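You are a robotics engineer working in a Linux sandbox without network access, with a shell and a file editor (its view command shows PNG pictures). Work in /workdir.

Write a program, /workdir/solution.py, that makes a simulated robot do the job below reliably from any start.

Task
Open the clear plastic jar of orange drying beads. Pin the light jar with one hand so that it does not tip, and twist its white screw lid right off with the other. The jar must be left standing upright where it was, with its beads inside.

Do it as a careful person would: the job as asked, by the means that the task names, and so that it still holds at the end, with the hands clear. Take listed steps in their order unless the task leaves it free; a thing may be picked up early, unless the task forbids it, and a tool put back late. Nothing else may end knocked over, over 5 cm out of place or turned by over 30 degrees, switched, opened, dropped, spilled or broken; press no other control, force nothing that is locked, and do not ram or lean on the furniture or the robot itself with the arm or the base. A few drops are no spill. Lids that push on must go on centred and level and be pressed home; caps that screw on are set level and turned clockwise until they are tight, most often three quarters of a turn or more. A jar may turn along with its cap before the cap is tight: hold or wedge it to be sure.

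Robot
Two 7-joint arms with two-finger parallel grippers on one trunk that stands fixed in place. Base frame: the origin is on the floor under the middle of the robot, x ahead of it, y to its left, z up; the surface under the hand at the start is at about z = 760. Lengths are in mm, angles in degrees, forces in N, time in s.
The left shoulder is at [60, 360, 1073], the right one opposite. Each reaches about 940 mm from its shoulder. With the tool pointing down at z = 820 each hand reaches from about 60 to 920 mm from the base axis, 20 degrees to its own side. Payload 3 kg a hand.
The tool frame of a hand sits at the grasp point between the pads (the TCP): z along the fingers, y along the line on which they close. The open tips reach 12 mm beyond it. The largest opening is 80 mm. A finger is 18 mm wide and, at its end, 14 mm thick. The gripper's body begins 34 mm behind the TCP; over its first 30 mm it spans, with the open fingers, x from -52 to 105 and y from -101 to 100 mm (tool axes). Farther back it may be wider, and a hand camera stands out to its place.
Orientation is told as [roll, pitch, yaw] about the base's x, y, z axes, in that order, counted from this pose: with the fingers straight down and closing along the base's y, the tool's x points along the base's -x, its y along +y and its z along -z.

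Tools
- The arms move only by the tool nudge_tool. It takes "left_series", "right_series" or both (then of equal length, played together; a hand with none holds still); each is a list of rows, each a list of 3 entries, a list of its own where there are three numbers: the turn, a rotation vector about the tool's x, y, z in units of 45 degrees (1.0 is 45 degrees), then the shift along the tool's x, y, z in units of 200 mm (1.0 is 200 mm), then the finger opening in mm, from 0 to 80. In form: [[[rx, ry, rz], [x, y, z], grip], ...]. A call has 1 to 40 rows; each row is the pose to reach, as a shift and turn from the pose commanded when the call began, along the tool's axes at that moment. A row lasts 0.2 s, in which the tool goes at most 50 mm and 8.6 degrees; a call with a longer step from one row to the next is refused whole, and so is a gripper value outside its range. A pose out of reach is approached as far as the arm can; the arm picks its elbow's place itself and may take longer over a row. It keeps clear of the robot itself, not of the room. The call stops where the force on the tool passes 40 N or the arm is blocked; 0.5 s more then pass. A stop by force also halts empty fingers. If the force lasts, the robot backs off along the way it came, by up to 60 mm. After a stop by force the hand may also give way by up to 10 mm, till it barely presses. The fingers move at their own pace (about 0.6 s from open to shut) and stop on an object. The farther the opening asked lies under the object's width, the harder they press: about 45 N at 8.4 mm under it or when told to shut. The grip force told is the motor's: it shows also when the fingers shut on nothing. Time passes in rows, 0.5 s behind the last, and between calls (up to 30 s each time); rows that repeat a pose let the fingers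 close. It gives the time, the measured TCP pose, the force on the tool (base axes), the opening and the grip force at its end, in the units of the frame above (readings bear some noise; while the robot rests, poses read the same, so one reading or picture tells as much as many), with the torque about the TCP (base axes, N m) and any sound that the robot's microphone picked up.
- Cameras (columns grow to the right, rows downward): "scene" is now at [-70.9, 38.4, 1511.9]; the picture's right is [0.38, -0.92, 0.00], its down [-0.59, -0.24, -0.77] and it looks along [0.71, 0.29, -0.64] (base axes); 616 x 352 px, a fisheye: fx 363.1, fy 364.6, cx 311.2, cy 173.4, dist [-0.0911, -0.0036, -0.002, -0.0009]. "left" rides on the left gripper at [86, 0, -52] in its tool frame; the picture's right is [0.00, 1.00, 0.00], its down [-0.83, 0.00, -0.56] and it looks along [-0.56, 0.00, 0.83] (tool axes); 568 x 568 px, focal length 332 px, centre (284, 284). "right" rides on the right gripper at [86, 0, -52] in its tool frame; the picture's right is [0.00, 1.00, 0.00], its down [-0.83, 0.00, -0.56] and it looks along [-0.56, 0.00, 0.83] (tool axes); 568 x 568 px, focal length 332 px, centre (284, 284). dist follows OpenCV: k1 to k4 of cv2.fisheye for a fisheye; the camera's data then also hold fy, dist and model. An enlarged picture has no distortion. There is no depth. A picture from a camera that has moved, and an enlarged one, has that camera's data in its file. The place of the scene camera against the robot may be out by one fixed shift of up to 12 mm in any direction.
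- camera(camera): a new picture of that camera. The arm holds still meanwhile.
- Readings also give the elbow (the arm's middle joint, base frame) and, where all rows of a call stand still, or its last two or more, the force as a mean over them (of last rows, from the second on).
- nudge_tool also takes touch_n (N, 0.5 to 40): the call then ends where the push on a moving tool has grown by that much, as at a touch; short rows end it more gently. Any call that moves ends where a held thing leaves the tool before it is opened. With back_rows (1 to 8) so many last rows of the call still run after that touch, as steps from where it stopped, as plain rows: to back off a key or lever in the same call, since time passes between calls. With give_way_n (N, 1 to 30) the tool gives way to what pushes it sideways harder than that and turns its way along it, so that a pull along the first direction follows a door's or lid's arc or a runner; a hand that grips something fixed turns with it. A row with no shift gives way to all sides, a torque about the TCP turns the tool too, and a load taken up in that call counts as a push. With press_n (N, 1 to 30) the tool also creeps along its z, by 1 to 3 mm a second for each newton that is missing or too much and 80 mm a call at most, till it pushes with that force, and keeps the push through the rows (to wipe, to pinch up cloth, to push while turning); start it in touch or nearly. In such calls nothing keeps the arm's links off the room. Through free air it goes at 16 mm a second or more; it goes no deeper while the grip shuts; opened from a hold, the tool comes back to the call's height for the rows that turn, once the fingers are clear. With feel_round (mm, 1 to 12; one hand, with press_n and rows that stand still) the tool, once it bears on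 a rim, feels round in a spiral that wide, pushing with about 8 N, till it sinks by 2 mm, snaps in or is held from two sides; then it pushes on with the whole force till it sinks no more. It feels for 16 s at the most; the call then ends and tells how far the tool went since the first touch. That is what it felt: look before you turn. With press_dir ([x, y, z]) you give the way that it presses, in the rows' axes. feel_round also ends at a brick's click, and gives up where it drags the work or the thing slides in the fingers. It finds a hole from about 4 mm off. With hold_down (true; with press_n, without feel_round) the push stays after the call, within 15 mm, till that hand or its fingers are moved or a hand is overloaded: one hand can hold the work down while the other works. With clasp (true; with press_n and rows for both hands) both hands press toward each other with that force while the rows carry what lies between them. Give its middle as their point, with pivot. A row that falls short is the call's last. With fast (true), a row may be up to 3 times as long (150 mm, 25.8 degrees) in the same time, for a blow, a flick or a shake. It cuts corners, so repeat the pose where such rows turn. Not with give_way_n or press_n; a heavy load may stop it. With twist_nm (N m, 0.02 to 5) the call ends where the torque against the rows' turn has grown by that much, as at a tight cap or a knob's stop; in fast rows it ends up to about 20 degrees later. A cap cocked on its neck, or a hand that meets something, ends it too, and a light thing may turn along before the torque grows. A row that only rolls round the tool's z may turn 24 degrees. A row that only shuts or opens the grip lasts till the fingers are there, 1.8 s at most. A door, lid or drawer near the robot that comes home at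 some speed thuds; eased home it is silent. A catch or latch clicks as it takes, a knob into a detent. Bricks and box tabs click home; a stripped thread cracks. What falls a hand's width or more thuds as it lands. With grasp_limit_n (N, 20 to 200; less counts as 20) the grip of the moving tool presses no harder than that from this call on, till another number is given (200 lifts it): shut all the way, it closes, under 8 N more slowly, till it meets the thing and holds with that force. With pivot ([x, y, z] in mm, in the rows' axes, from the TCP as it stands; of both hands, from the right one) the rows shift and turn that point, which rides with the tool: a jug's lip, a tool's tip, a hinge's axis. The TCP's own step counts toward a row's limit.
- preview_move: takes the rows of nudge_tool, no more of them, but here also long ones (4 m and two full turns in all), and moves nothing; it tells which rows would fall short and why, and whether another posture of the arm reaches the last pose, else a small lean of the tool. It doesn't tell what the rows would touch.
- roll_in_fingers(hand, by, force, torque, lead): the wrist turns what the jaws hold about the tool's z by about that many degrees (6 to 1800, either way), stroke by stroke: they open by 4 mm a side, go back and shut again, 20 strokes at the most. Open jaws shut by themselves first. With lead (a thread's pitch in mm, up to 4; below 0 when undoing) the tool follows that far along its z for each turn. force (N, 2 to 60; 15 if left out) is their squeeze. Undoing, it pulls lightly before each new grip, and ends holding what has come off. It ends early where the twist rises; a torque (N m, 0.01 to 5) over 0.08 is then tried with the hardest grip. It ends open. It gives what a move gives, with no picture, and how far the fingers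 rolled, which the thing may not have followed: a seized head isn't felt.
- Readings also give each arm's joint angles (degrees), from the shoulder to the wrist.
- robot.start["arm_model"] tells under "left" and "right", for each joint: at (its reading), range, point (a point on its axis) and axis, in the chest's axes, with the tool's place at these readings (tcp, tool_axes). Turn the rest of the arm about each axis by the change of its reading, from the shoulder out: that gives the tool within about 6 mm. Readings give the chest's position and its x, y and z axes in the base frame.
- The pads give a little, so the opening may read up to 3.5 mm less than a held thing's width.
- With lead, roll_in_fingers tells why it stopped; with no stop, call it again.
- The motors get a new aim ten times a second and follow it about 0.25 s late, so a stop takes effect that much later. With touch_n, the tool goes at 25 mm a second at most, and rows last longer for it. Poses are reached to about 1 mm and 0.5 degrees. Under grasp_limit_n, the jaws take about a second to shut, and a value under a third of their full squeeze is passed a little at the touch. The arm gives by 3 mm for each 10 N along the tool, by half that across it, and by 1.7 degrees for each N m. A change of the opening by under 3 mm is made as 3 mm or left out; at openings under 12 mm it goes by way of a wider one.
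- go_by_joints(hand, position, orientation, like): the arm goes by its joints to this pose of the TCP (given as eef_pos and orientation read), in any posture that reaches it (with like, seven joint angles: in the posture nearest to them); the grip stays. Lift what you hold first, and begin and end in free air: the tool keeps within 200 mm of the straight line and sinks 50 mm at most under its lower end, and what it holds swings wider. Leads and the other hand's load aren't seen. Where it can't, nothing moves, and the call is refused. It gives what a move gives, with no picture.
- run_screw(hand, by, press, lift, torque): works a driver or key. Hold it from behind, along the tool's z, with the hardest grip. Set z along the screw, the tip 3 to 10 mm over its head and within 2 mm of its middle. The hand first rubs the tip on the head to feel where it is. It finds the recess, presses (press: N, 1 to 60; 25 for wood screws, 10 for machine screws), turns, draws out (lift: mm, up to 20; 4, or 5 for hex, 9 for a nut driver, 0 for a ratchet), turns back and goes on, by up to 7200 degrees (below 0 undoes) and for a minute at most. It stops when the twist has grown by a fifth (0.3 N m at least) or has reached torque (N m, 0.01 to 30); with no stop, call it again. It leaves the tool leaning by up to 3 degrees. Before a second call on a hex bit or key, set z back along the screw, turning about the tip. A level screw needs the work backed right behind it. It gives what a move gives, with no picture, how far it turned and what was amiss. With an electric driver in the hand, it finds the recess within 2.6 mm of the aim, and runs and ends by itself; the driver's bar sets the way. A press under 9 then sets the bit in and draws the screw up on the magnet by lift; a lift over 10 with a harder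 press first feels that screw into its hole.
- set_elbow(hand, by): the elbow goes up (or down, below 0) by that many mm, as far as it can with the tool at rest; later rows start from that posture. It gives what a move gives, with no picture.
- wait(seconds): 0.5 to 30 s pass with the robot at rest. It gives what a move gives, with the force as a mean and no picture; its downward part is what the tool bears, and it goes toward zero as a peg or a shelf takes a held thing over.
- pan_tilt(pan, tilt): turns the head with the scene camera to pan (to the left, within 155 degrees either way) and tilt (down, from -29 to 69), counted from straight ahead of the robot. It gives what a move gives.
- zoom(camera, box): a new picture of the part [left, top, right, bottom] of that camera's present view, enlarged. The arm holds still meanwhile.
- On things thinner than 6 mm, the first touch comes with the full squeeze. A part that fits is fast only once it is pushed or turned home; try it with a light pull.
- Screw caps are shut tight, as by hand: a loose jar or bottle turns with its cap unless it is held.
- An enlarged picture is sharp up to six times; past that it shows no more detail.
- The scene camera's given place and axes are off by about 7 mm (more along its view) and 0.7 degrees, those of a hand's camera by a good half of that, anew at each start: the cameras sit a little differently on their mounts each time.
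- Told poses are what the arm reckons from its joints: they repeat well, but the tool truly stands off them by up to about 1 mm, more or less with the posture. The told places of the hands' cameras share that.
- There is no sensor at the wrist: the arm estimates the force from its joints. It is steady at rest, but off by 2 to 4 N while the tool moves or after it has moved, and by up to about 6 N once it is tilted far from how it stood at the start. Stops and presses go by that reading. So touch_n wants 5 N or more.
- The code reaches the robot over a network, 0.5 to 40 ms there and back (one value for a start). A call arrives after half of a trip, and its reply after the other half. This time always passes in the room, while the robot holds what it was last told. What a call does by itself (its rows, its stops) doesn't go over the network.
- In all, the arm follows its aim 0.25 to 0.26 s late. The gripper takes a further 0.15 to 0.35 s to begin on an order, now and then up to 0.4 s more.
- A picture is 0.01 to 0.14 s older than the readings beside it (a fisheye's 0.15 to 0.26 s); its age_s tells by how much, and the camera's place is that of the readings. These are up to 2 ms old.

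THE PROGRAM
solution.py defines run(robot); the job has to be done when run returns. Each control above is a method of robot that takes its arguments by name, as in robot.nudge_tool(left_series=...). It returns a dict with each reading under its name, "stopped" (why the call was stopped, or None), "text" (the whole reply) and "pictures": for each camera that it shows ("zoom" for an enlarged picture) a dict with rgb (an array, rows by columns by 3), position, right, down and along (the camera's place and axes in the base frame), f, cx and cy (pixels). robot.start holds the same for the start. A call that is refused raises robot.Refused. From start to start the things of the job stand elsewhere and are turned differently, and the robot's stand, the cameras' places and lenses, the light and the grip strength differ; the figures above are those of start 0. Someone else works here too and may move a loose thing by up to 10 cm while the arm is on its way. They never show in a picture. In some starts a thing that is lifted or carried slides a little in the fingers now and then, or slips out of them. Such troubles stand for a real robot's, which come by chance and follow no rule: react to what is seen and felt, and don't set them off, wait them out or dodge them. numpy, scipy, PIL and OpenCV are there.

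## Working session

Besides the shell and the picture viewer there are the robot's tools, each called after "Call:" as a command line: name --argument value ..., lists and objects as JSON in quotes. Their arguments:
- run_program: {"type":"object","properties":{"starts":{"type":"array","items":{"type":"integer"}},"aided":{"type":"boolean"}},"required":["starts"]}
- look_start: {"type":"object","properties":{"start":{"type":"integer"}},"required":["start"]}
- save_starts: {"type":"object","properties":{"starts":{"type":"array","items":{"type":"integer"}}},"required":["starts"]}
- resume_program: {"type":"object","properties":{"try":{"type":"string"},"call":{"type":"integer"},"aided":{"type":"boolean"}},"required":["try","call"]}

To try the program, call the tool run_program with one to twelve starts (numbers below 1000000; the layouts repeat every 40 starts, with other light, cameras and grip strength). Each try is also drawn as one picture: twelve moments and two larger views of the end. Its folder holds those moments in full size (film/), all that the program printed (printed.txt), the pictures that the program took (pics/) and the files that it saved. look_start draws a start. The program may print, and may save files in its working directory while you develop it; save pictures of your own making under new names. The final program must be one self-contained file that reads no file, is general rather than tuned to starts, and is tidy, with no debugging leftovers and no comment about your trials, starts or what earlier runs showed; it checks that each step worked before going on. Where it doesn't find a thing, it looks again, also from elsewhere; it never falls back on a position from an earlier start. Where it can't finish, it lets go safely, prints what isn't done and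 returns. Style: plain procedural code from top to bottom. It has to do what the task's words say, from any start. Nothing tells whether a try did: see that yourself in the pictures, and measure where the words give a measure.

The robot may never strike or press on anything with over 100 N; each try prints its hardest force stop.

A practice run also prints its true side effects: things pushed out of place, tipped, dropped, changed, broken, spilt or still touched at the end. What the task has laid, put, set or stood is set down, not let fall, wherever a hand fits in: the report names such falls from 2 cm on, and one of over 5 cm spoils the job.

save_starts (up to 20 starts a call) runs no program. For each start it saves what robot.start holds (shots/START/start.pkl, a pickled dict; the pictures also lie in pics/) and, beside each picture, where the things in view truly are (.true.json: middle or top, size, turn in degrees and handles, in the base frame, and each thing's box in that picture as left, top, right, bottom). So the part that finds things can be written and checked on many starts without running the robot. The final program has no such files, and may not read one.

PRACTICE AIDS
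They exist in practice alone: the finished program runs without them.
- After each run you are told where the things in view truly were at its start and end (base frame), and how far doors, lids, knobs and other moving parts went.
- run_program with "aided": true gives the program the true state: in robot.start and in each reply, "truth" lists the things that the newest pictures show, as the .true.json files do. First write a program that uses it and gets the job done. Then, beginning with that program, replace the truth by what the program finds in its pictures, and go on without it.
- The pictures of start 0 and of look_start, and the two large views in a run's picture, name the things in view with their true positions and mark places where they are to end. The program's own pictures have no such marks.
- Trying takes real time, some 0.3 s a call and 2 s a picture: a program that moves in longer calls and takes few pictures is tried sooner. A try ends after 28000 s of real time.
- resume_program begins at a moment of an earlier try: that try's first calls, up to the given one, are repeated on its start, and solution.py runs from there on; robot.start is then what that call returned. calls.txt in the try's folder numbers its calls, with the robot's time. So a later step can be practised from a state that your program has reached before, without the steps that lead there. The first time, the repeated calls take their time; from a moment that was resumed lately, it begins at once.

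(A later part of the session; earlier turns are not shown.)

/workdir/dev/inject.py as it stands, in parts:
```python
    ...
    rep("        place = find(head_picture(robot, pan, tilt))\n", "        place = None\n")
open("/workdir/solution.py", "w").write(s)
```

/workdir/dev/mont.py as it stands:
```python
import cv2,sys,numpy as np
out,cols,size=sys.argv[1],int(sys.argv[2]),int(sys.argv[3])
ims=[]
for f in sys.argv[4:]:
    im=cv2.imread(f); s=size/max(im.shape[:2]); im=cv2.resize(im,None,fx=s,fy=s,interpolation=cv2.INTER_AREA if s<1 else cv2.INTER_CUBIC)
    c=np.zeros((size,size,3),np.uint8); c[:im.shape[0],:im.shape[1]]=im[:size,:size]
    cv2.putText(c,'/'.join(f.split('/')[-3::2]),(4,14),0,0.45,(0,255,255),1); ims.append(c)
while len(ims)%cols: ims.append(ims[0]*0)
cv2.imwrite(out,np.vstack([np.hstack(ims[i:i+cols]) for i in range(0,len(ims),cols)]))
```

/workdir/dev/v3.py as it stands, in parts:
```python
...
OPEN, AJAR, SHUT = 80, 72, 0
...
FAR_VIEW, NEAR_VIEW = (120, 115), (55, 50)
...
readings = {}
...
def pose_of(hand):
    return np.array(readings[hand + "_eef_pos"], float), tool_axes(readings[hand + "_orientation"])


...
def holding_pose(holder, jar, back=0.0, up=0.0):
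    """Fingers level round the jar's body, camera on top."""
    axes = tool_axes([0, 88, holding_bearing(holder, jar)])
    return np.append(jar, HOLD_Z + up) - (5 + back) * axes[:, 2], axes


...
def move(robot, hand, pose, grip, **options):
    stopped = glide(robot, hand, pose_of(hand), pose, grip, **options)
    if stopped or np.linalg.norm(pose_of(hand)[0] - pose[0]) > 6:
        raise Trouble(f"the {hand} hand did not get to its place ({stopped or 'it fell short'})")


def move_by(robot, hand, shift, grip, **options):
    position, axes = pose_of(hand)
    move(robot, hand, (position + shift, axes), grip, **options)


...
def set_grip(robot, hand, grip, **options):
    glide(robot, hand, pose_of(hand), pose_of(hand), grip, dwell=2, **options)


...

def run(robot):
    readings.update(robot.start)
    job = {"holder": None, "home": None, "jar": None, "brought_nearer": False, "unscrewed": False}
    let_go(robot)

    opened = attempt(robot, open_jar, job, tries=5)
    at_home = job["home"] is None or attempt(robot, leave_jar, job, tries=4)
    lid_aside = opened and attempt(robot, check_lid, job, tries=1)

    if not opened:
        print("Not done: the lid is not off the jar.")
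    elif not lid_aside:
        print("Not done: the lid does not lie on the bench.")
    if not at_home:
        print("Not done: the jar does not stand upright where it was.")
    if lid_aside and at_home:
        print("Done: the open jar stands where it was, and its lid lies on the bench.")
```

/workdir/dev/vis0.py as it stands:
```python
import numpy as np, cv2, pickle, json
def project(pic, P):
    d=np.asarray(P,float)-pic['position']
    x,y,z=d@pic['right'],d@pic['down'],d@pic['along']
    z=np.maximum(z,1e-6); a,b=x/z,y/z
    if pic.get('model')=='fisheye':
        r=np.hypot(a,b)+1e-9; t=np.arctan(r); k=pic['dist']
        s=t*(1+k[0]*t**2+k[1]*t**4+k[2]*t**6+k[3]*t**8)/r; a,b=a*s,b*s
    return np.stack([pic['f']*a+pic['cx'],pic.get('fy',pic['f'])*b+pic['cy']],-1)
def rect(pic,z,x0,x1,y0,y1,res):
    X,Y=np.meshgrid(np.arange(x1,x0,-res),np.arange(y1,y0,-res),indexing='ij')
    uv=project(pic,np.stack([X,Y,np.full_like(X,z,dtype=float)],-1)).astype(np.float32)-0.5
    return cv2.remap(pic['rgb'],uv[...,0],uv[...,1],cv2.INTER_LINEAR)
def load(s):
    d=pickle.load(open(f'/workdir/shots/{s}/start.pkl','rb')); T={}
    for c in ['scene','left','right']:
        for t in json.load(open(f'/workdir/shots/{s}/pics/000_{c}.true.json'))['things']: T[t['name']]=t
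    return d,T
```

Call:
run_program --starts '[1019,1020,1021,1023,1024,1026,1027,1028,1029,1030,1032,1033]'

```text
start 1019: the program ran to its end; ended at 104 s after 56 calls; force stops 0; side effects: none; picture: runs/025_start1019/film.png
truly, at the start (base frame, mm): desiccant jar middle [634.0, 88.0, 814.0], turned 64.0 degrees; lid middle [634.0, 88.0, 864.0], turned 64.0 degrees; left hot end fan middle [926.0, -250.0, 970.0], turned to 0.0 degrees (shut 0.0, open 360.0); left print head middle [970.0, -250.0, 980.0], slid to 0.0 (shut 0.0, open 290.0); dryer dial middle [847.0, 309.0, 793.0], turned to 0.0 degrees (shut 0.0, open 120.0); spool scale tare button middle [844.0, 430.0, 779.0], slid to -0.0 (shut 0.0, open 2.0); dryer start key middle [852.0, 257.0, 793.0], slid to -0.0 (shut 0.0, open 2.0); printer start button middle [929.0, -300.0, 869.0], slid to -0.0 (shut 0.0, open 2.0); menu knob middle [929.0, -300.0, 865.0], turned to 0.0 degrees (shut 0.0, open 280.0); printed bracket middle [845.0, 40.0, 778.0], turned -66.0 degrees; white filament middle [963.0, -333.0, 1228.0]; light bar switch middle [942.0, -282.0, 803.0], turned to 13.0 degrees (shut -13.0, open 13.0)
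truly, at the end (base frame, mm): desiccant jar middle [634.0, 87.0, 814.0], turned 64.0 degrees
truly, parts that move: left hot end fan turns from 0 (shut) to 360 (open) degrees: 0 at the start, 0 to 0 on the way, 0 at the end; left print head slides from 0 (shut) to 290 (open) mm: 0 at the start, 0 to 0 on the way, 0 at the end; dryer dial turns from 0 (shut) to 120 (open) degrees: 0 at the start, 0 to 0 on the way, 0 at the end; spool scale tare button slides from 0 (shut) to 2 (open) mm: -0 at the start, -0 to -0 on the way, -0 at the end; dryer start key slides from 0 (shut) to 2 (open) mm: -0 at the start, -0 to -0 on the way, -0 at the end; printer start button slides from 0 (shut) to 2 (open) mm: -0 at the start, -0 to -0 on the way, -0 at the end; menu knob turns from 0 (shut) to 280 (open) degrees: 0 at the start, 0 to 0 on the way, 0 at the end; light bar switch turns from -13 (shut) to 13 (open) degrees: 13 at the start, 13 to 13 on the way, 13 at the end
Done: the open jar stands where it was, and its lid lies on the bench.

start 1020: the program ran to its end; ended at 107 s after 56 calls; force stops 0; side effects: none; picture: runs/025_start1020/film.png
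truly, at the start (base frame, mm): desiccant jar middle [712.0, 52.0, 814.0], turned 80.0 degrees; lid middle [712.0, 52.0, 864.0], turned 80.0 degrees; left hot end fan middle [976.0, -300.0, 970.0], turned to 0.0 degrees (shut 0.0, open 360.0); printer start button middle [979.0, -350.0, 869.0], slid to -0.0 (shut 0.0, open 2.0); left print head middle [1020.0, -300.0, 980.0], slid to 0.0 (shut 0.0, open 290.0); menu knob middle [979.0, -350.0, 865.0], turned to 0.0 degrees (shut 0.0, open 280.0); front left levelling wheel middle [990.0, -413.0, 875.0], turned to 0.0 degrees (shut -1080.0, open 1080.0)
truly, at the end (base frame, mm): desiccant jar middle [712.0, 52.0, 814.0], turned 79.0 degrees
truly, parts that move: left hot end fan turns from 0 (shut) to 360 (open) degrees: 0 at the start, 0 to 0 on the way, 0 at the end; printer start button slides from 0 (shut) to 2 (open) mm: -0 at the start, -0 to -0 on the way, -0 at the end; left print head slides from 0 (shut) to 290 (open) mm: 0 at the start, 0 to 0 on the way, 0 at the end; menu knob turns from 0 (shut) to 280 (open) degrees: 0 at the start, 0 to 0 on the way, 0 at the end; front left levelling wheel turns from -1080 (shut) to 1080 (open) degrees: 0 at the start, 0 to 0 on the way, 0 at the end; dryer start key slides from 0 (shut) to 2 (open) mm: -0 at the start, -0 to -0 on the way, -0 at the end; dryer dial turns from 0 (shut) to 120 (open) degrees: 0 at the start, 0 to 0 on the way, 0 at the end; spool scale tare button slides from 0 (shut) to 2 (open) mm: -0 at the start, -0 to -0 on the way, -0 at the end
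Done: the open jar stands where it was, and its lid lies on the bench.

start 1021: the program ran to its end; ended at 123 s after 69 calls; force stops 0; side effects: none; picture: runs/025_start1021/film.png
truly, at the start (base frame, mm): desiccant jar middle [697.0, 185.0, 814.0], turned 29.0 degrees; left hot end fan middle [876.0, -250.0, 970.0], turned to 0.0 degrees (shut 0.0, open 360.0); left print head middle [921.0, -250.0, 980.0], slid to 0.0 (shut 0.0, open 290.0); menu knob middle [879.0, -300.0, 865.0], turned to 0.0 degrees (shut 0.0, open 280.0); printed bracket middle [795.0, 40.0, 778.0], turned -66.0 degrees; left head cable middle [971.0, -299.0, 1041.0]; light bar switch middle [892.0, -282.0, 803.0], turned to 13.0 degrees (shut -13.0, open 13.0); front left levelling wheel middle [890.0, -363.0, 875.0], turned to 0.0 degrees (shut -1080.0, open 1080.0); lid middle [697.0, 185.0, 864.0], turned 29.0 degrees; white filament middle [914.0, -333.0, 1228.0]; printer power switch middle [932.0, -282.0, 803.0], turned to 13.0 degrees (shut -13.0, open 13.0); test cube middle [810.0, 110.0, 770.0], turned -56.0 degrees; failed print middle [890.0, 95.0, 767.0], turned -90.0 degrees; spool scale tare button middle [794.0, 430.0, 779.0], slid to -0.0 (shut 0.0, open 2.0); test cube middle [810.0, 158.0, 770.0], turned -39.0 degrees; dryer dial middle [797.0, 309.0, 793.0], turned to 0.0 degrees (shut 0.0, open 120.0)
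truly, at the end (base frame, mm): desiccant jar middle [697.0, 185.0, 814.0], turned 28.0 degrees; spool scale tare button middle [794.0, 430.0, 779.0], slid to -0.0 (shut 0.0, open 2.0); dryer dial middle [797.0, 309.0, 793.0], turned to 0.0 degrees (shut 0.0, open 120.0); left hot end fan middle [876.0, -250.0, 970.0], turned to 0.0 degrees (shut 0.0, open 360.0)
truly, parts that move: left hot end fan turns from 0 (shut) to 360 (open) degrees: 0 at the start, 0 to 0 on the way, 0 at the end; left print head slides from 0 (shut) to 290 (open) mm: 0 at the start, 0 to 0 on the way, 0 at the end; menu knob turns from 0 (shut) to 280 (open) degrees: 0 at the start, 0 to 0 on the way, 0 at the end; light bar switch turns from -13 (shut) to 13 (open) degrees: 13 at the start, 13 to 13 on the way, 13 at the end; front left levelling wheel turns from -1080 (shut) to 1080 (open) degrees: 0 at the start, 0 to 0 on the way, 0 at the end; printer power switch turns from -13 (shut) to 13 (open) degrees: 13 at the start, 13 to 13 on the way, 13 at the end; spool scale tare button slides from 0 (shut) to 2 (open) mm: -0 at the start, -0 to -0 on the way, -0 at the end; dryer dial turns from 0 (shut) to 120 (open) degrees: 0 at the start, 0 to 0 on the way, 0 at the end
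Done: the open jar stands where it was, and its lid lies on the bench.

start 1023: the program ran to its end; ended at 101 s after 56 calls; force stops 0; side effects: none; picture: runs/025_start1023/film.png
truly, at the start (base frame, mm): desiccant jar middle [618.0, -15.0, 814.0], turned 84.0 degrees; left hot end fan middle [876.0, -250.0, 970.0], turned to 0.0 degrees (shut 0.0, open 360.0); printer start button middle [879.0, -300.0, 869.0], slid to -0.0 (shut 0.0, open 2.0); menu knob middle [879.0, -300.0, 865.0], turned to 0.0 degrees (shut 0.0, open 280.0); front left levelling wheel middle [890.0, -363.0, 875.0], turned to 0.0 degrees (shut -1080.0, open 1080.0); left print head middle [921.0, -250.0, 980.0], slid to 0.0 (shut 0.0, open 290.0); lid middle [618.0, -15.0, 864.0], turned 84.0 degrees; dryer dial middle [797.0, 309.0, 793.0], turned to 0.0 degrees (shut 0.0, open 120.0); white filament middle [914.0, -333.0, 1228.0]; dryer start key middle [802.0, 257.0, 793.0], slid to -0.0 (shut 0.0, open 2.0); left head cable middle [971.0, -299.0, 1041.0]; spool scale tare button middle [794.0, 430.0, 779.0], slid to -0.0 (shut 0.0, open 2.0); test cube middle [810.0, 158.0, 770.0], turned -39.0 degrees; build sheet middle [971.0, -449.0, 907.0], turned -90.0 degrees; dryer lid middle [952.0, 290.0, 949.0], turned to -0.0 degrees (shut 0.0, open 128.0); print bed middle [975.0, -449.0, 896.0], slid to -0.0 (shut -50.0, open 110.0)
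truly, at the end (base frame, mm): desiccant jar middle [618.0, -15.0, 814.0], turned 84.0 degrees; spool scale tare button middle [794.0, 430.0, 779.0], slid to -0.0 (shut 0.0, open 2.0); dryer dial middle [797.0, 309.0, 793.0], turned to 0.0 degrees (shut 0.0, open 120.0); lid middle [618.0, 106.0, 767.0], turned -6.0 degrees; left hot end fan middle [876.0, -250.0, 970.0], turned to 0.0 degrees (shut 0.0, open 360.0)
truly, parts that move: left hot end fan turns from 0 (shut) to 360 (open) degrees: 0 at the start, 0 to 0 on the way, 0 at the end; printer start button slides from 0 (shut) to 2 (open) mm: -0 at the start, -0 to -0 on the way, -0 at the end; menu knob turns from 0 (shut) to 280 (open) degrees: 0 at the start, 0 to 0 on the way, 0 at the end; front left levelling wheel turns from -1080 (shut) to 1080 (open) degrees: 0 at the start, 0 to 0 on the way, 0 at the end; left print head slides from 0 (shut) to 290 (open) mm: 0 at the start, 0 to 0 on the way, 0 at the end; dryer dial turns from 0 (shut) to 120 (open) degrees: 0 at the start, 0 to 0 on the way, 0 at the end; dryer start key slides from 0 (shut) to 2 (open) mm: -0 at the start, -0 to -0 on the way, -0 at the end; spool scale tare button slides from 0 (shut) to 2 (open) mm: -0 at the start, -0 to -0 on the way, -0 at the end
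Done: the open jar stands where it was, and its lid lies on the bench.

start 1024: the program ran to its end; ended at 102 s after 56 calls; force stops 0; side effects: none; picture: runs/025_start1024/film.png
truly, at the start (base frame, mm): desiccant jar middle [744.0, -176.0, 814.0], turned 48.0 degrees; lid middle [744.0, -176.0, 864.0], turned 48.0 degrees; left hot end fan middle [927.0, -250.0, 970.0], turned to 0.0 degrees (shut 0.0, open 360.0); white filament middle [964.0, -333.0, 1228.0]; printed bracket middle [845.0, 40.0, 778.0], turned -66.0 degrees
truly, at the end (base frame, mm): desiccant jar middle [743.0, -176.0, 814.0], turned 48.0 degrees; lid middle [742.0, -296.0, 767.0], turned -28.0 degrees
truly, parts that move: left hot end fan turns from 0 (shut) to 360 (open) degrees: 0 at the start, 0 to 0 on the way, 0 at the end; white feed tension screw turns from -1440 (shut) to 1080 (open) degrees: 0 at the start, 0 to 0 on the way, 0 at the end; white feed release lever turns from 0 (shut) to 18 (open) degrees: -0 at the start, -0 to -0 on the way, -0 at the end; left print head slides from 0 (shut) to 290 (open) mm: 0 at the start, 0 to 0 on the way, 0 at the end; printer start button slides from 0 (shut) to 2 (open) mm: -0 at the start, -0 to -0 on the way, -0 at the end; menu knob turns from 0 (shut) to 280 (open) degrees: 0 at the start, 0 to 0 on the way, 0 at the end; light bar switch turns from -13 (shut) to 13 (open) degrees: 13 at the start, 13 to 13 on the way, 13 at the end; dryer start key slides from 0 (shut) to 2 (open) mm: -0 at the start, -0 to -0 on the way, -0 at the end
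Done: the open jar stands where it was, and its lid lies on the bench.

start 1026: the program ran to its end; ended at 125 s after 69 calls; force stops 0; side effects: none; picture: runs/025_start1026/film.png
truly, at the start (base frame, mm): desiccant jar middle [770.0, 59.0, 814.0], turned -110.0 degrees; lid middle [770.0, 59.0, 864.0], turned -110.0 degrees; dryer dial middle [897.0, 309.0, 793.0], turned to 0.0 degrees (shut 0.0, open 120.0); dryer start key middle [902.0, 257.0, 793.0], slid to -0.0 (shut 0.0, open 2.0)
truly, at the end (base frame, mm): desiccant jar middle [769.0, 59.0, 814.0], turned -109.0 degrees
truly, parts that move: dryer dial turns from 0 (shut) to 120 (open) degrees: 0 at the start, 0 to 0 on the way, 0 at the end; dryer start key slides from 0 (shut) to 2 (open) mm: -0 at the start, -0 to -0 on the way, -0 at the end; dryer lid turns from 0 (shut) to 128 (open) degrees: -0 at the start, -0 to -0 on the way, -0 at the end; spool scale tare button slides from 0 (shut) to 2 (open) mm: -0 at the start, -0 to -0 on the way, -0 at the end; left hot end fan turns from 0 (shut) to 360 (open) degrees: 0 at the start, 0 to 0 on the way, 0 at the end; light bar switch turns from -13 (shut) to 13 (open) degrees: 13 at the start, 13 to 13 on the way, 13 at the end; menu knob turns from 0 (shut) to 280 (open) degrees: 0 at the start, 0 to 0 on the way, 0 at the end; printer start button slides from 0 (shut) to 2 (open) mm: -0 at the start, -0 to -0 on the way, -0 at the end
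Done: the open jar stands where it was, and its lid lies on the bench.

start 1027: the program ran to its end; ended at 106 s after 56 calls; force stops 0; side effects: none; picture: runs/025_start1027/film.png
truly, at the start (base frame, mm): desiccant jar middle [659.0, -127.0, 814.0], turned 166.0 degrees; lid middle [659.0, -127.0, 864.0], turned 166.0 degrees
truly, at the end (base frame, mm): desiccant jar middle [662.0, -134.0, 814.0], turned 167.0 degrees; left hot end fan middle [876.0, -300.0, 970.0], turned to 0.0 degrees (shut 0.0, open 360.0); spool scale tare button middle [794.0, 380.0, 779.0], slid to -0.0 (shut 0.0, open 2.0)
truly, parts that move: spool scale tare button slides from 0 (shut) to 2 (open) mm: -0 at the start, -0 to -0 on the way, -0 at the end; left hot end fan turns from 0 (shut) to 360 (open) degrees: 0 at the start, 0 to 0 on the way, 0 at the end; white feed tension screw turns from -1440 (shut) to 1080 (open) degrees: 0 at the start, 0 to 0 on the way, 0 at the end; left print head slides from 0 (shut) to 290 (open) mm: 0 at the start, 0 to 0 on the way, 0 at the end; white feed release lever turns from 0 (shut) to 18 (open) degrees: -0 at the start, -0 to -0 on the way, -0 at the end; printer start button slides from 0 (shut) to 2 (open) mm: -0 at the start, -0 to -0 on the way, -0 at the end; menu knob turns from 0 (shut) to 280 (open) degrees: 0 at the start, 0 to 0 on the way, 0 at the end; front left levelling wheel turns from -1080 (shut) to 1080 (open) degrees: 0 at the start, 0 to 0 on the way, 0 at the end
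Done: the open jar stands where it was, and its lid lies on the bench.

start 1028: the program ran to its end; ended at 102 s after 56 calls; force stops 0; side effects: none; picture: runs/025_start1028/film.png
truly, at the start (base frame, mm): desiccant jar middle [709.0, -20.0, 814.0], turned -160.0 degrees; lid middle [709.0, -20.0, 864.0], turned -160.0 degrees; left hot end fan middle [926.0, -200.0, 970.0], turned to 0.0 degrees (shut 0.0, open 360.0); left print head middle [970.0, -200.0, 980.0], slid to 0.0 (shut 0.0, open 290.0); printer start button middle [929.0, -250.0, 869.0], slid to -0.0 (shut 0.0, open 2.0); menu knob middle [929.0, -250.0, 865.0], turned to 0.0 degrees (shut 0.0, open 280.0); white filament middle [963.0, -283.0, 1228.0]
truly, at the end (base frame, mm): desiccant jar middle [708.0, -20.0, 814.0], turned -160.0 degrees
truly, parts that move: left hot end fan turns from 0 (shut) to 360 (open) degrees: 0 at the start, 0 to 0 on the way, 0 at the end; left print head slides from 0 (shut) to 290 (open) mm: 0 at the start, 0 to 0 on the way, 0 at the end; printer start button slides from 0 (shut) to 2 (open) mm: -0 at the start, -0 to -0 on the way, -0 at the end; menu knob turns from 0 (shut) to 280 (open) degrees: 0 at the start, 0 to 0 on the way, 0 at the end; dryer start key slides from 0 (shut) to 2 (open) mm: -0 at the start, -0 to -0 on the way, -0 at the end; dryer dial turns from 0 (shut) to 120 (open) degrees: 0 at the start, 0 to 0 on the way, 0 at the end; white feed tension screw turns from -1440 (shut) to 1080 (open) degrees: 0 at the start, 0 to 0 on the way, 0 at the end; white feed release lever turns from 0 (shut) to 18 (open) degrees: -0 at the start, -0 to -0 on the way, -0 at the end
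Done: the open jar stands where it was, and its lid lies on the bench.

start 1029: the program ran to its end; ended at 103 s after 56 calls; force stops 0; side effects: none; picture: runs/025_start1029/film.png
truly, at the start (base frame, mm): desiccant jar middle [631.0, 28.0, 814.0], turned -175.0 degrees; left hot end fan middle [876.0, -250.0, 970.0], turned to 0.0 degrees (shut 0.0, open 360.0); lid middle [631.0, 28.0, 864.0], turned -175.0 degrees; left print head middle [920.0, -250.0, 980.0], slid to 0.0 (shut 0.0, open 290.0); printer start button middle [879.0, -300.0, 869.0], slid to -0.0 (shut 0.0, open 2.0); menu knob middle [879.0, -300.0, 865.0], turned to 0.0 degrees (shut 0.0, open 280.0); front left levelling wheel middle [890.0, -363.0, 875.0], turned to 0.0 degrees (shut -1080.0, open 1080.0); light bar switch middle [892.0, -282.0, 803.0], turned to 13.0 degrees (shut -13.0, open 13.0); white filament middle [913.0, -333.0, 1228.0]; printer power switch middle [932.0, -282.0, 803.0], turned to 13.0 degrees (shut -13.0, open 13.0); printed bracket middle [795.0, 40.0, 778.0], turned -66.0 degrees; dryer start key middle [802.0, 257.0, 793.0], slid to -0.0 (shut 0.0, open 2.0); dryer dial middle [797.0, 309.0, 793.0], turned to 0.0 degrees (shut 0.0, open 120.0); test cube middle [810.0, 158.0, 770.0], turned -39.0 degrees; spool scale tare button middle [794.0, 430.0, 779.0], slid to -0.0 (shut 0.0, open 2.0); dryer lid middle [952.0, 290.0, 949.0], turned to -0.0 degrees (shut 0.0, open 128.0)
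truly, at the end (base frame, mm): desiccant jar middle [630.0, 29.0, 814.0], turned -171.0 degrees; spool scale tare button middle [794.0, 430.0, 779.0], slid to -0.0 (shut 0.0, open 2.0); dryer dial middle [797.0, 309.0, 793.0], turned to 0.0 degrees (shut 0.0, open 120.0); left hot end fan middle [876.0, -250.0, 970.0], turned to 0.0 degrees (shut 0.0, open 360.0)
truly, parts that move: left hot end fan turns from 0 (shut) to 360 (open) degrees: 0 at the start, 0 to 0 on the way, 0 at the end; left print head slides from 0 (shut) to 290 (open) mm: 0 at the start, 0 to 0 on the way, 0 at the end; printer start button slides from 0 (shut) to 2 (open) mm: -0 at the start, -0 to -0 on the way, -0 at the end; menu knob turns from 0 (shut) to 280 (open) degrees: 0 at the start, 0 to 0 on the way, 0 at the end; front left levelling wheel turns from -1080 (shut) to 1080 (open) degrees: 0 at the start, 0 to 0 on the way, 0 at the end; light bar switch turns from -13 (shut) to 13 (open) degrees: 13 at the start, 13 to 13 on the way, 13 at the end; printer power switch turns from -13 (shut) to 13 (open) degrees: 13 at the start, 13 to 13 on the way, 13 at the end; dryer start key slides from 0 (shut) to 2 (open) mm: -0 at the start, -0 to -0 on the way, -0 at the end
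Done: the open jar stands where it was, and its lid lies on the bench.

start 1030: the program ran to its end; ended at 123 s after 69 calls; force stops 0; side effects: none; picture: runs/025_start1030/film.png
truly, at the start (base frame, mm): desiccant jar middle [752.0, -101.0, 814.0], turned 20.0 degrees; dryer dial middle [847.0, 259.0, 793.0], turned to 0.0 degrees (shut 0.0, open 120.0); dryer start key middle [852.0, 207.0, 793.0], slid to -0.0 (shut 0.0, open 2.0); lid middle [752.0, -101.0, 864.0], turned 20.0 degrees; spool scale tare button middle [844.0, 380.0, 779.0], slid to -0.0 (shut 0.0, open 2.0); test cube middle [860.0, 108.0, 770.0], turned -39.0 degrees; dryer lid middle [1002.0, 240.0, 949.0], turned to -0.0 degrees (shut 0.0, open 128.0); test cube middle [860.0, 60.0, 770.0], turned -56.0 degrees; left hot end fan middle [926.0, -300.0, 970.0], turned to 0.0 degrees (shut 0.0, open 360.0); filament dryer middle [991.0, 240.0, 821.0], turned -90.0 degrees; printed bracket middle [845.0, -10.0, 778.0], turned -66.0 degrees; failed print middle [925.0, 110.0, 767.0], turned -90.0 degrees; left print head middle [970.0, -300.0, 980.0], slid to 0.0 (shut 0.0, open 290.0)
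truly, at the end (base frame, mm): desiccant jar middle [752.0, -101.0, 814.0], turned 20.0 degrees
truly, parts that move: dryer dial turns from 0 (shut) to 120 (open) degrees: 0 at the start, 0 to 0 on the way, 0 at the end; dryer start key slides from 0 (shut) to 2 (open) mm: -0 at the start, -0 to -0 on the way, -0 at the end; spool scale tare button slides from 0 (shut) to 2 (open) mm: -0 at the start, -0 to -0 on the way, -0 at the end; dryer lid turns from 0 (shut) to 128 (open) degrees: -0 at the start, -0 to -0 on the way, -0 at the end; left hot end fan turns from 0 (shut) to 360 (open) degrees: 0 at the start, 0 to 0 on the way, 0 at the end; left print head slides from 0 (shut) to 290 (open) mm: 0 at the start, 0 to 0 on the way, 0 at the end; white feed tension screw turns from -1440 (shut) to 1080 (open) degrees: 0 at the start, 0 to 0 on the way, 0 at the end; white feed release lever turns from 0 (shut) to 18 (open) degrees: -0 at the start, -0 to -0 on the way, -0 at the end
Done: the open jar stands where it was, and its lid lies on the bench.

start 1032: the program ran to its end; ended at 125 s after 69 calls; force stops 0; side effects: none; picture: runs/025_start1032/film.png
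truly, at the start (base frame, mm): desiccant jar middle [689.0, 119.0, 814.0], turned -177.0 degrees; lid middle [689.0, 119.0, 864.0], turned -177.0 degrees; spool scale tare button middle [794.0, 430.0, 779.0], slid to -0.0 (shut 0.0, open 2.0); dryer dial middle [797.0, 309.0, 793.0], turned to 0.0 degrees (shut 0.0, open 120.0); dryer start key middle [802.0, 257.0, 793.0], slid to -0.0 (shut 0.0, open 2.0)
truly, at the end (base frame, mm): desiccant jar middle [691.0, 122.0, 814.0], turned -178.0 degrees; spool scale tare button middle [794.0, 430.0, 779.0], slid to -0.0 (shut 0.0, open 2.0); dryer dial middle [797.0, 309.0, 793.0], turned to 0.0 degrees (shut 0.0, open 120.0); left hot end fan middle [876.0, -250.0, 970.0], turned to 0.0 degrees (shut 0.0, open 360.0)
truly, parts that move: spool scale tare button slides from 0 (shut) to 2 (open) mm: -0 at the start, -0 to -0 on the way, -0 at the end; dryer dial turns from 0 (shut) to 120 (open) degrees: 0 at the start, 0 to 0 on the way, 0 at the end; dryer start key slides from 0 (shut) to 2 (open) mm: -0 at the start, -0 to -0 on the way, -0 at the end; left hot end fan turns from 0 (shut) to 360 (open) degrees: 0 at the start, 0 to 0 on the way, 0 at the end; dryer lid turns from 0 (shut) to 128 (open) degrees: -0 at the start, -0 to -0 on the way, -0 at the end; light bar switch turns from -13 (shut) to 13 (open) degrees: 13 at the start, 13 to 13 on the way, 13 at the end; white feed tension screw turns from -1440 (shut) to 1080 (open) degrees: 0 at the start, 0 to 0 on the way, 0 at the end; white feed release lever turns from 0 (shut) to 18 (open) degrees: -0 at the start, -0 to -0 on the way, -0 at the end
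Done: the open jar stands where it was, and its lid lies on the bench.

start 1033: the program ran to its end; ended at 105 s after 56 calls; force stops 0; side effects: none; picture: runs/025_start1033/film.png
truly, at the start (base frame, mm): desiccant jar middle [696.0, 44.0, 814.0], turned -162.0 degrees; lid middle [696.0, 44.0, 864.0], turned -162.0 degrees; dryer dial middle [847.0, 259.0, 793.0], turned to 0.0 degrees (shut 0.0, open 120.0); dryer start key middle [852.0, 207.0, 793.0], slid to -0.0 (shut 0.0, open 2.0); spool scale tare button middle [844.0, 380.0, 779.0], slid to -0.0 (shut 0.0, open 2.0); left hot end fan middle [927.0, -300.0, 970.0], turned to 0.0 degrees (shut 0.0, open 360.0); left print head middle [971.0, -300.0, 980.0], slid to 0.0 (shut 0.0, open 290.0); test cube middle [860.0, 108.0, 770.0], turned -39.0 degrees
truly, at the end (base frame, mm): desiccant jar middle [696.0, 44.0, 814.0], turned -163.0 degrees
truly, parts that move: dryer dial turns from 0 (shut) to 120 (open) degrees: 0 at the start, 0 to 0 on the way, 0 at the end; dryer start key slides from 0 (shut) to 2 (open) mm: -0 at the start, -0 to -0 on the way, -0 at the end; spool scale tare button slides from 0 (shut) to 2 (open) mm: -0 at the start, -0 to -0 on the way, -0 at the end; left hot end fan turns from 0 (shut) to 360 (open) degrees: 0 at the start, 0 to 0 on the way, 0 at the end; left print head slides from 0 (shut) to 290 (open) mm: 0 at the start, 0 to 0 on the way, 0 at the end; dryer lid turns from 0 (shut) to 128 (open) degrees: -0 at the start, -0 to -0 on the way, -0 at the end; white feed tension screw turns from -1440 (shut) to 1080 (open) degrees: 0 at the start, 0 to 0 on the way, 0 at the end; white feed release lever turns from 0 (shut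) to 18 (open) degrees: -0 at the start, -0 to -0 on the way, -0 at the end
Done: the open jar stands where it was, and its lid lies on the bench.
```

```bash
cd /workdir; cat > dev/ends.py <<'EOF'
import cv2,sys,glob,numpy as np
ims=[]
for d in sorted(glob.glob(f'/workdir/runs/{sys.argv[1]}_start*')):
    if not glob.glob(d+'/pics/*zoom.png'): continue
    f=sorted(glob.glob(d+'/pics/*zoom.png'))[-1]
    im=cv2.imread(f)[150:400,80:560].copy()
    cv2.putText(im,d.split('/')[-1],(4,14),0,0.5,(0,255,255),1); ims.append(im)
while len(ims)%3: ims.append(ims[0]*0)
cv2.imwrite('/workdir/dev/m.png',np.vstack([np.hstack(ims[i:i+3]) for i in range(0,len(ims),3)]))
EOF
python3 dev/ends.py 025; ls runs/025_start1027/pics | grep png
```

```text
000_left.png
000_right.png
000_scene.png
005_zoom.png
007_zoom.png
011_right.png
013_right.png
066_right.png
071_zoom.png
073_zoom.png
```

View /workdir/dev/m.png

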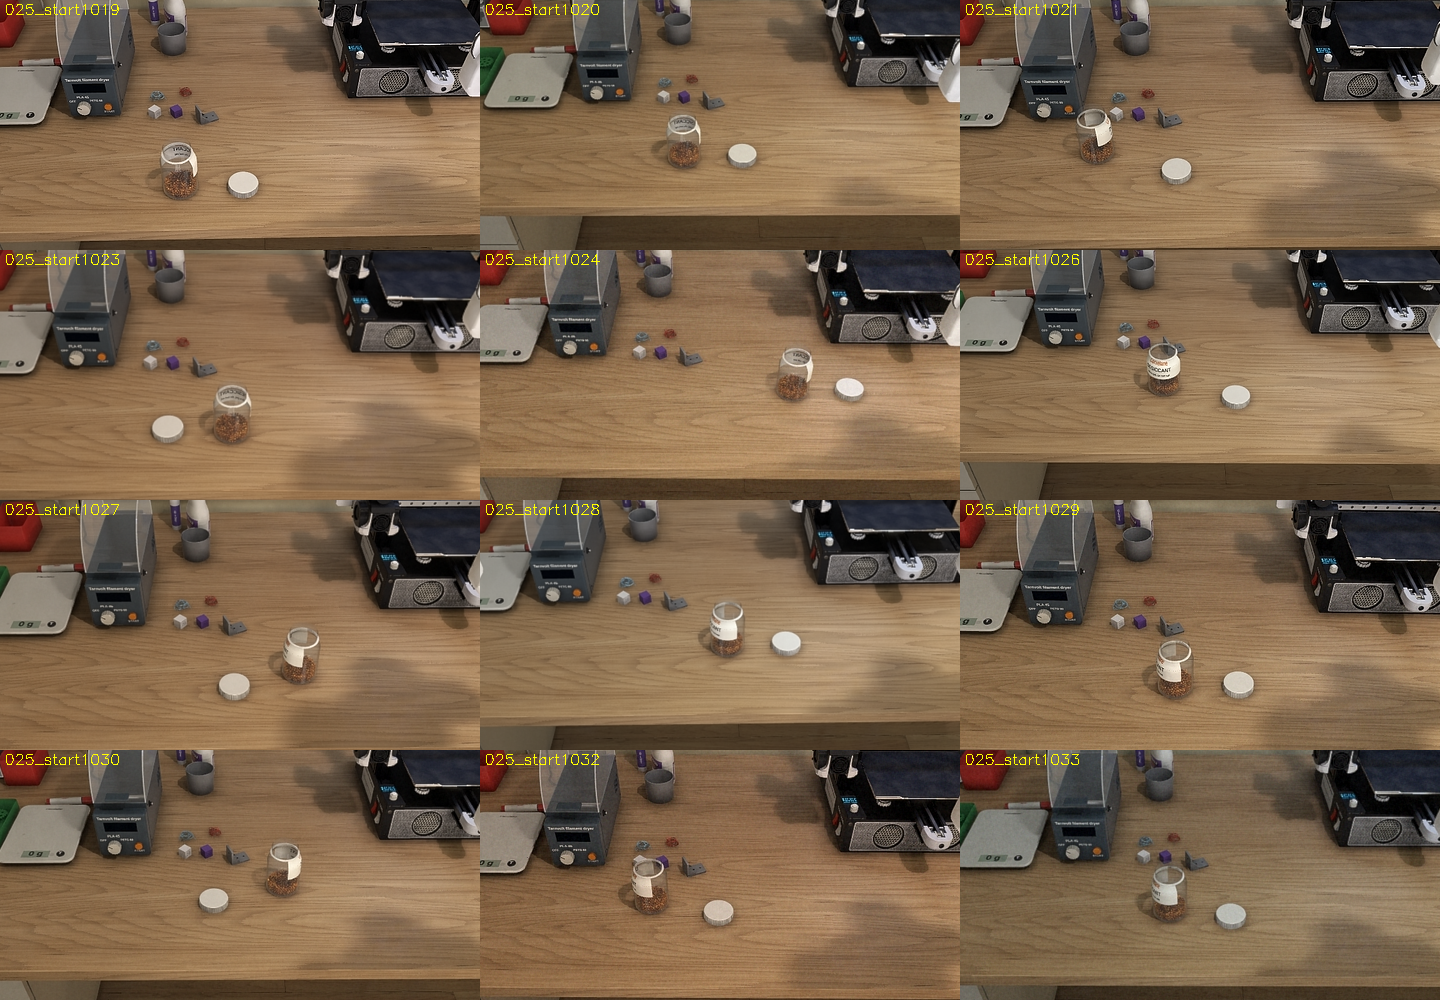

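```bash
cd /workdir; sed -n 1,40p dev/data.py; python3 dev/mont.py dev/m.png 3 520 runs/025_start1027/pics/{011,013,066}_right.png; cat runs/025_start1027/pics/013_right.json | head -c 600
```

```text
import json,glob,re,cv2,numpy as np,pickle,os,warnings
warnings.simplefilter('ignore')
import vis0
def pic(f):
    j=json.load(open(f[:-4]+'.json')); j={k:(np.array(v) if isinstance(v,list) else v) for k,v in j.items()}; j['rgb']=cv2.imread(f)[...,::-1].copy(); return j
TRUTH={s:np.array(vis0.load(s)[1]['desiccant jar']['centre'][:2]) for s in range(40)}
def hand_items(pattern):
    out=[]
    for d in sorted(sum((glob.glob('/workdir/runs/'+p) for p in pattern),[])):
        s=int(d.split('start')[1]); log=open(d+'/log.txt').read()
        if 'TROUBLE' in log: continue
        mounts=[np.array([float(x) for x in m.split()]) for m in re.findall(r'^mount \[(.*)\]',log,re.M)]
        fs=[f for f in sorted(glob.glob(d+'/pics/*t.png')) if '/000_' not in f]
        for i,(f,m) in enumerate(zip(fs,mounts)):
            p=pic(f); x=-.83*p['down']-.56*p['along']; z=-.56*p['down']+.83*p['along']
            p['position']=p['position']+np.column_stack([x,p['right'],z])@m
            kind='open' if i==len(fs)-1 else ('look' if p['position'][2]>995 else 'near')+('2' if len(fs)>4 and i>=len(fs)-3 else '')
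            out.append((s,kind,p,TRUTH[s%40],f))
    return out
{"position": [597.6, -220.6, 961.5], "right": [0.8271, -0.5619, 0.0011], "down": [-0.3295, -0.4866, -0.8092], "along": [0.4552, 0.6689, -0.5876], "f": 332.2, "cx": 284.0, "cy": 284.0, "age_s": 0.02}
```

View /workdir/dev/m.png

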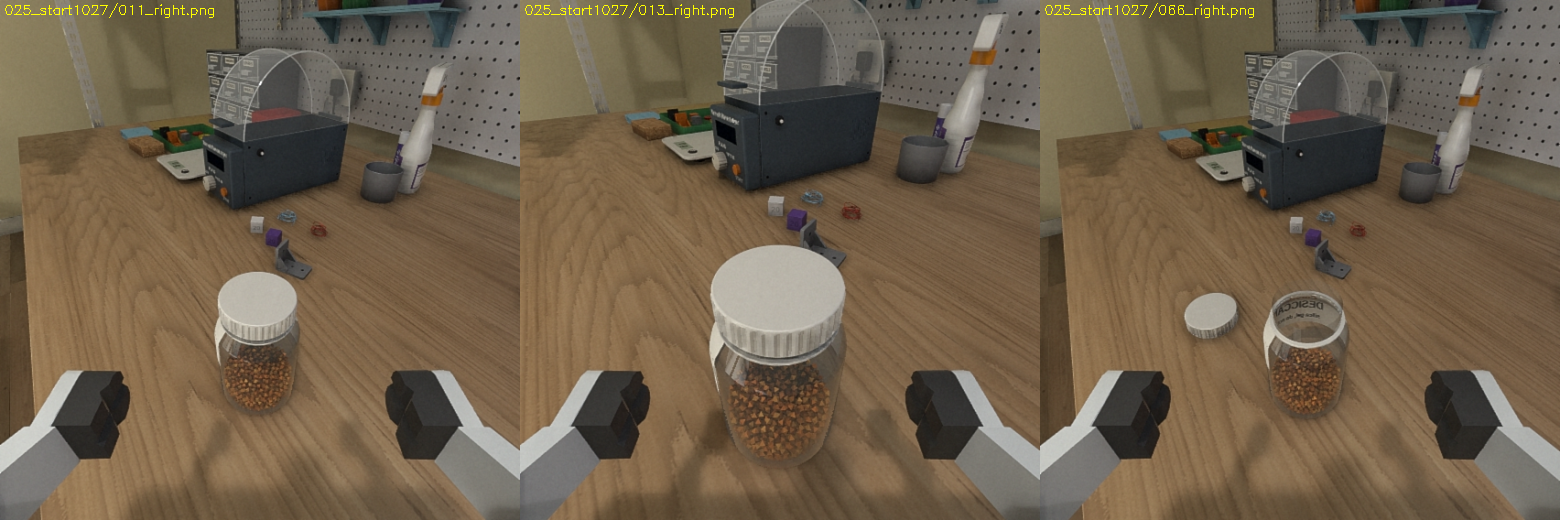

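```bash
cd /workdir; tail -14 runs/025_start1027/calls.txt; python3 - <<'EOF'
s=open('/workdir/dev/v3.py').read()
s=s[:s.index("def run(robot):")]+'''
def show(robot, tag):
    robot.camera(camera="right")
    print(tag, readings["right_eef_pos"], readings["right_orientation"], readings["right_ft_force"], readings["right_ft_torque"], readings["right_grip_width"], readings["right_finger_force"])

def run(robot):
    readings.update(robot.start)
    show(robot, "held")
    set_grip(robot, "right", OPEN)
    show(robot, "open")
    move(robot, "right", holding_pose("right", np.array([659.0, -127.0]), *NEAR_VIEW), OPEN, step=15)
    show(robot, "near")
'''
open('/workdir/solution.py','w').write(s)
EOF
```

```text
43 86.5 s nudge_tool
44 88.2 s nudge_tool
45 90.2 s nudge_tool
46 91.7 s nudge_tool
47 94.6 s nudge_tool
48 96.1 s nudge_tool
49 99.0 s nudge_tool
50 99.1 s camera
51 100.2 s nudge_tool
52 103.6 s go_by_joints
53 104.6 s pan_tilt
54 104.7 s zoom
55 105.8 s pan_tilt
56 105.8 s zoom
```

Call:
resume_program --try "025_start1027" --call 47

```text
start 1027: the program ran to its end; ended at 98 s after 5 calls; force stops 0; side effects: none; picture: runs/026_start1027/film.png
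truly, at the start (base frame, mm): desiccant jar middle [659.0, -127.0, 814.0], turned 166.0 degrees; lid middle [659.0, -127.0, 864.0], turned 166.0 degrees
truly, at the end (base frame, mm): desiccant jar middle [661.0, -135.0, 814.0], turned 164.0 degrees; lid middle [620.0, -7.0, 767.0], turned 87.0 degrees; printed bracket middle [795.0, -10.0, 778.0], turned -66.0 degrees; test cube middle [810.0, 60.0, 770.0], turned -56.0 degrees; left print head middle [920.0, -300.0, 980.0], slid to 0.0 (shut 0.0, open 290.0); test cube middle [810.0, 108.0, 770.0], turned -39.0 degrees; failed print middle [890.0, 45.0, 767.0], turned -90.0 degrees; failed print middle [875.0, 110.0, 767.0], turned -90.0 degrees; left head cable middle [971.0, -349.0, 1041.0]; dryer start key middle [802.0, 207.0, 793.0], slid to -0.0 (shut 0.0, open 2.0); spool scale tare button middle [794.0, 380.0, 779.0], slid to -0.0 (shut 0.0, open 2.0)
truly, parts that move: spool scale tare button slides from 0 (shut) to 2 (open) mm: -0 at the start, -0 to -0 on the way, -0 at the end; left hot end fan turns from 0 (shut) to 360 (open) degrees: 0 at the start, 0 to 0 on the way, 0 at the end; left print head slides from 0 (shut) to 290 (open) mm: 0 at the start, 0 to 0 on the way, 0 at the end; menu knob turns from 0 (shut) to 280 (open) degrees: 0 at the start, 0 to 0 on the way, 0 at the end; front left levelling wheel turns from -1080 (shut) to 1080 (open) degrees: 0 at the start, 0 to 0 on the way, 0 at the end; light bar switch turns from -13 (shut) to 13 (open) degrees: 13 at the start, 13 to 13 on the way, 13 at the end; printer power switch turns from -13 (shut) to 13 (open) degrees: 13 at the start, 13 to 13 on the way, 13 at the end; dryer start key slides from 0 (shut) to 2 (open) mm: -0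 at the start, -0 to -0 on the way, -0 at the end
held [657.0, -134.9, 821.0] [3.4, 88.2, -120.8] [0.3, -0.4, 0.3] [0.24, 0.58, 0.15] 65.5 36.4
open [656.9, -134.9, 821.0] [4.3, 88.2, -119.9] [0.4, -0.3, -0.1] [0.27, 0.58, 0.15] 79.7 0.6
near [626.0, -176.9, 872.8] [3.9, 88.0, -119.9] [-2.1, 0.0, -1.0] [0.28, 0.54, -0.19] 79.6 0.1
```

```bash
cd /workdir; ls runs/026_start1027/pics | grep png; python3 dev/mont.py dev/m.png 3 480 $(ls runs/026_start1027/pics/*right.png | tail -3)
```

```text
064_right.png
066_right.png
069_right.png
```

View /workdir/dev/m.png

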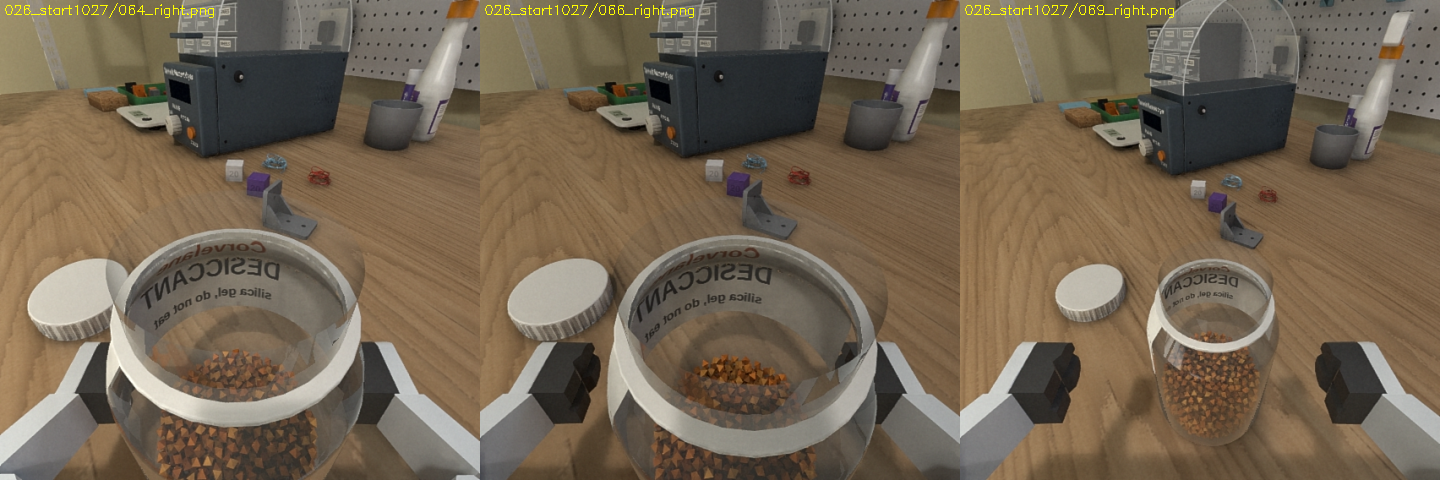

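```bash
cd /workdir; python3 - <<'EOF'
s=open('/workdir/dev/v3.py').read()
s=s[:s.index("def run(robot):")]+'''
def show(robot, tag):
    robot.camera(camera="right")
    print(tag, readings["right_eef_pos"], readings["right_ft_force"], readings["right_grip_width"], readings["right_finger_force"])

def run(robot):
    readings.update(robot.start)
    show(robot, "held")
    for w in (69, 72.5, 76, 80):
        set_grip(robot, "right", w)
        show(robot, f"open {w}")
    side = pose_of("right")[1][:, 1]
    move_by(robot, "right", 3 * side, OPEN, step=2)
    show(robot, "+3")
    move_by(robot, "right", 3 * side, OPEN, step=2)
    show(robot, "+6")
    move(robot, "right", holding_pose("right", np.array([659.0, -127.0]), *NEAR_VIEW), OPEN, step=15)
    show(robot, "near")
'''
open('/workdir/solution.py','w').write(s)
EOF
```

```text
(no output)
```

Call:
resume_program --try "025_start1027" --call 47

```text
start 1027: the program ran to its end; ended at 103 s after 15 calls; force stops 0; side effects: none; picture: runs/027_start1027/film.png
truly, at the start (base frame, mm): desiccant jar middle [659.0, -127.0, 814.0], turned 166.0 degrees; lid middle [659.0, -127.0, 864.0], turned 166.0 degrees
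truly, at the end (base frame, mm): desiccant jar middle [660.0, -129.0, 814.0], turned 166.0 degrees; lid middle [620.0, -7.0, 767.0], turned 87.0 degrees; printed bracket middle [795.0, -10.0, 778.0], turned -66.0 degrees; left hot end fan middle [876.0, -300.0, 970.0], turned to 0.0 degrees (shut 0.0, open 360.0); menu knob middle [879.0, -350.0, 865.0], turned to 0.0 degrees (shut 0.0, open 280.0); test cube middle [810.0, 60.0, 770.0], turned -56.0 degrees; light bar switch middle [892.0, -332.0, 803.0], turned to 13.0 degrees (shut -13.0, open 13.0); left print head middle [920.0, -300.0, 980.0], slid to 0.0 (shut 0.0, open 290.0); printer power switch middle [932.0, -332.0, 803.0], turned to 13.0 degrees (shut -13.0, open 13.0); test cube middle [810.0, 108.0, 770.0], turned -39.0 degrees; white feed tension screw middle [925.0, -269.0, 1036.0], turned to 0.0 degrees (shut -1440.0, open 1080.0); front left levelling wheel middle [890.0, -413.0, 875.0], turned to 0.0 degrees (shut -1080.0, open 1080.0); white feed release lever middle [925.0, -282.0, 1034.0], turned to -0.0 degrees (shut 0.0, open 18.0); failed print middle [890.0, 45.0, 767.0], turned -90.0 degrees; failed print middle [875.0, 110.0, 767.0], turned -90.0 degrees; left head cable middle [971.0, -349.0, 1041.0]
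truly, parts that move: light bar switch turns from -13 (shut) to 13 (open) degrees: 13 at the start, 13 to 13 on the way, 13 at the end; menu knob turns from 0 (shut) to 280 (open) degrees: 0 at the start, 0 to 0 on the way, 0 at the end; left hot end fan turns from 0 (shut) to 360 (open) degrees: 0 at the start, 0 to 0 on the way, 0 at the end; printer power switch turns from -13 (shut) to 13 (open) degrees: 13 at the start, 13 to 13 on the way, 13 at the end; left print head slides from 0 (shut) to 290 (open) mm: 0 at the start, 0 to 0 on the way, 0 at the end; front left levelling wheel turns from -1080 (shut) to 1080 (open) degrees: 0 at the start, 0 to 0 on the way, 0 at the end; white feed tension screw turns from -1440 (shut) to 1080 (open) degrees: 0 at the start, 0 to 0 on the way, 0 at the end; dryer start key slides from 0 (shut) to 2 (open) mm: -0 at the start, -0 to -0 on the way, -0 at the end
held [657.0, -134.9, 821.0] [0.3, -0.4, 0.3] 65.5 36.4
open 69 [656.9, -134.9, 821.0] [0.6, 0.0, -0.3] 68.8 0.5
open 72.5 [656.9, -134.9, 821.0] [0.4, 0.2, -0.3] 72.7 0.1
open 76 [656.9, -134.9, 821.0] [0.4, 0.1, -0.3] 75.8 0.1
open 80 [656.9, -134.9, 821.0] [0.4, 0.2, -0.3] 79.7 0.0
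+3 [659.4, -136.2, 821.0] [-0.3, 0.8, -2.3] 79.7 0.2
+6 [662.0, -138.3, 821.1] [-0.4, 0.4, -2.8] 79.7 0.1
near [625.8, -177.0, 872.4] [0.8, 1.3, -1.7] 79.7 0.0
```

```bash
cd /workdir; python3 dev/mont.py dev/m.png 4 400 $(ls runs/027_start1027/pics/*right.png | tail -8)
```

```text
(no output)
```

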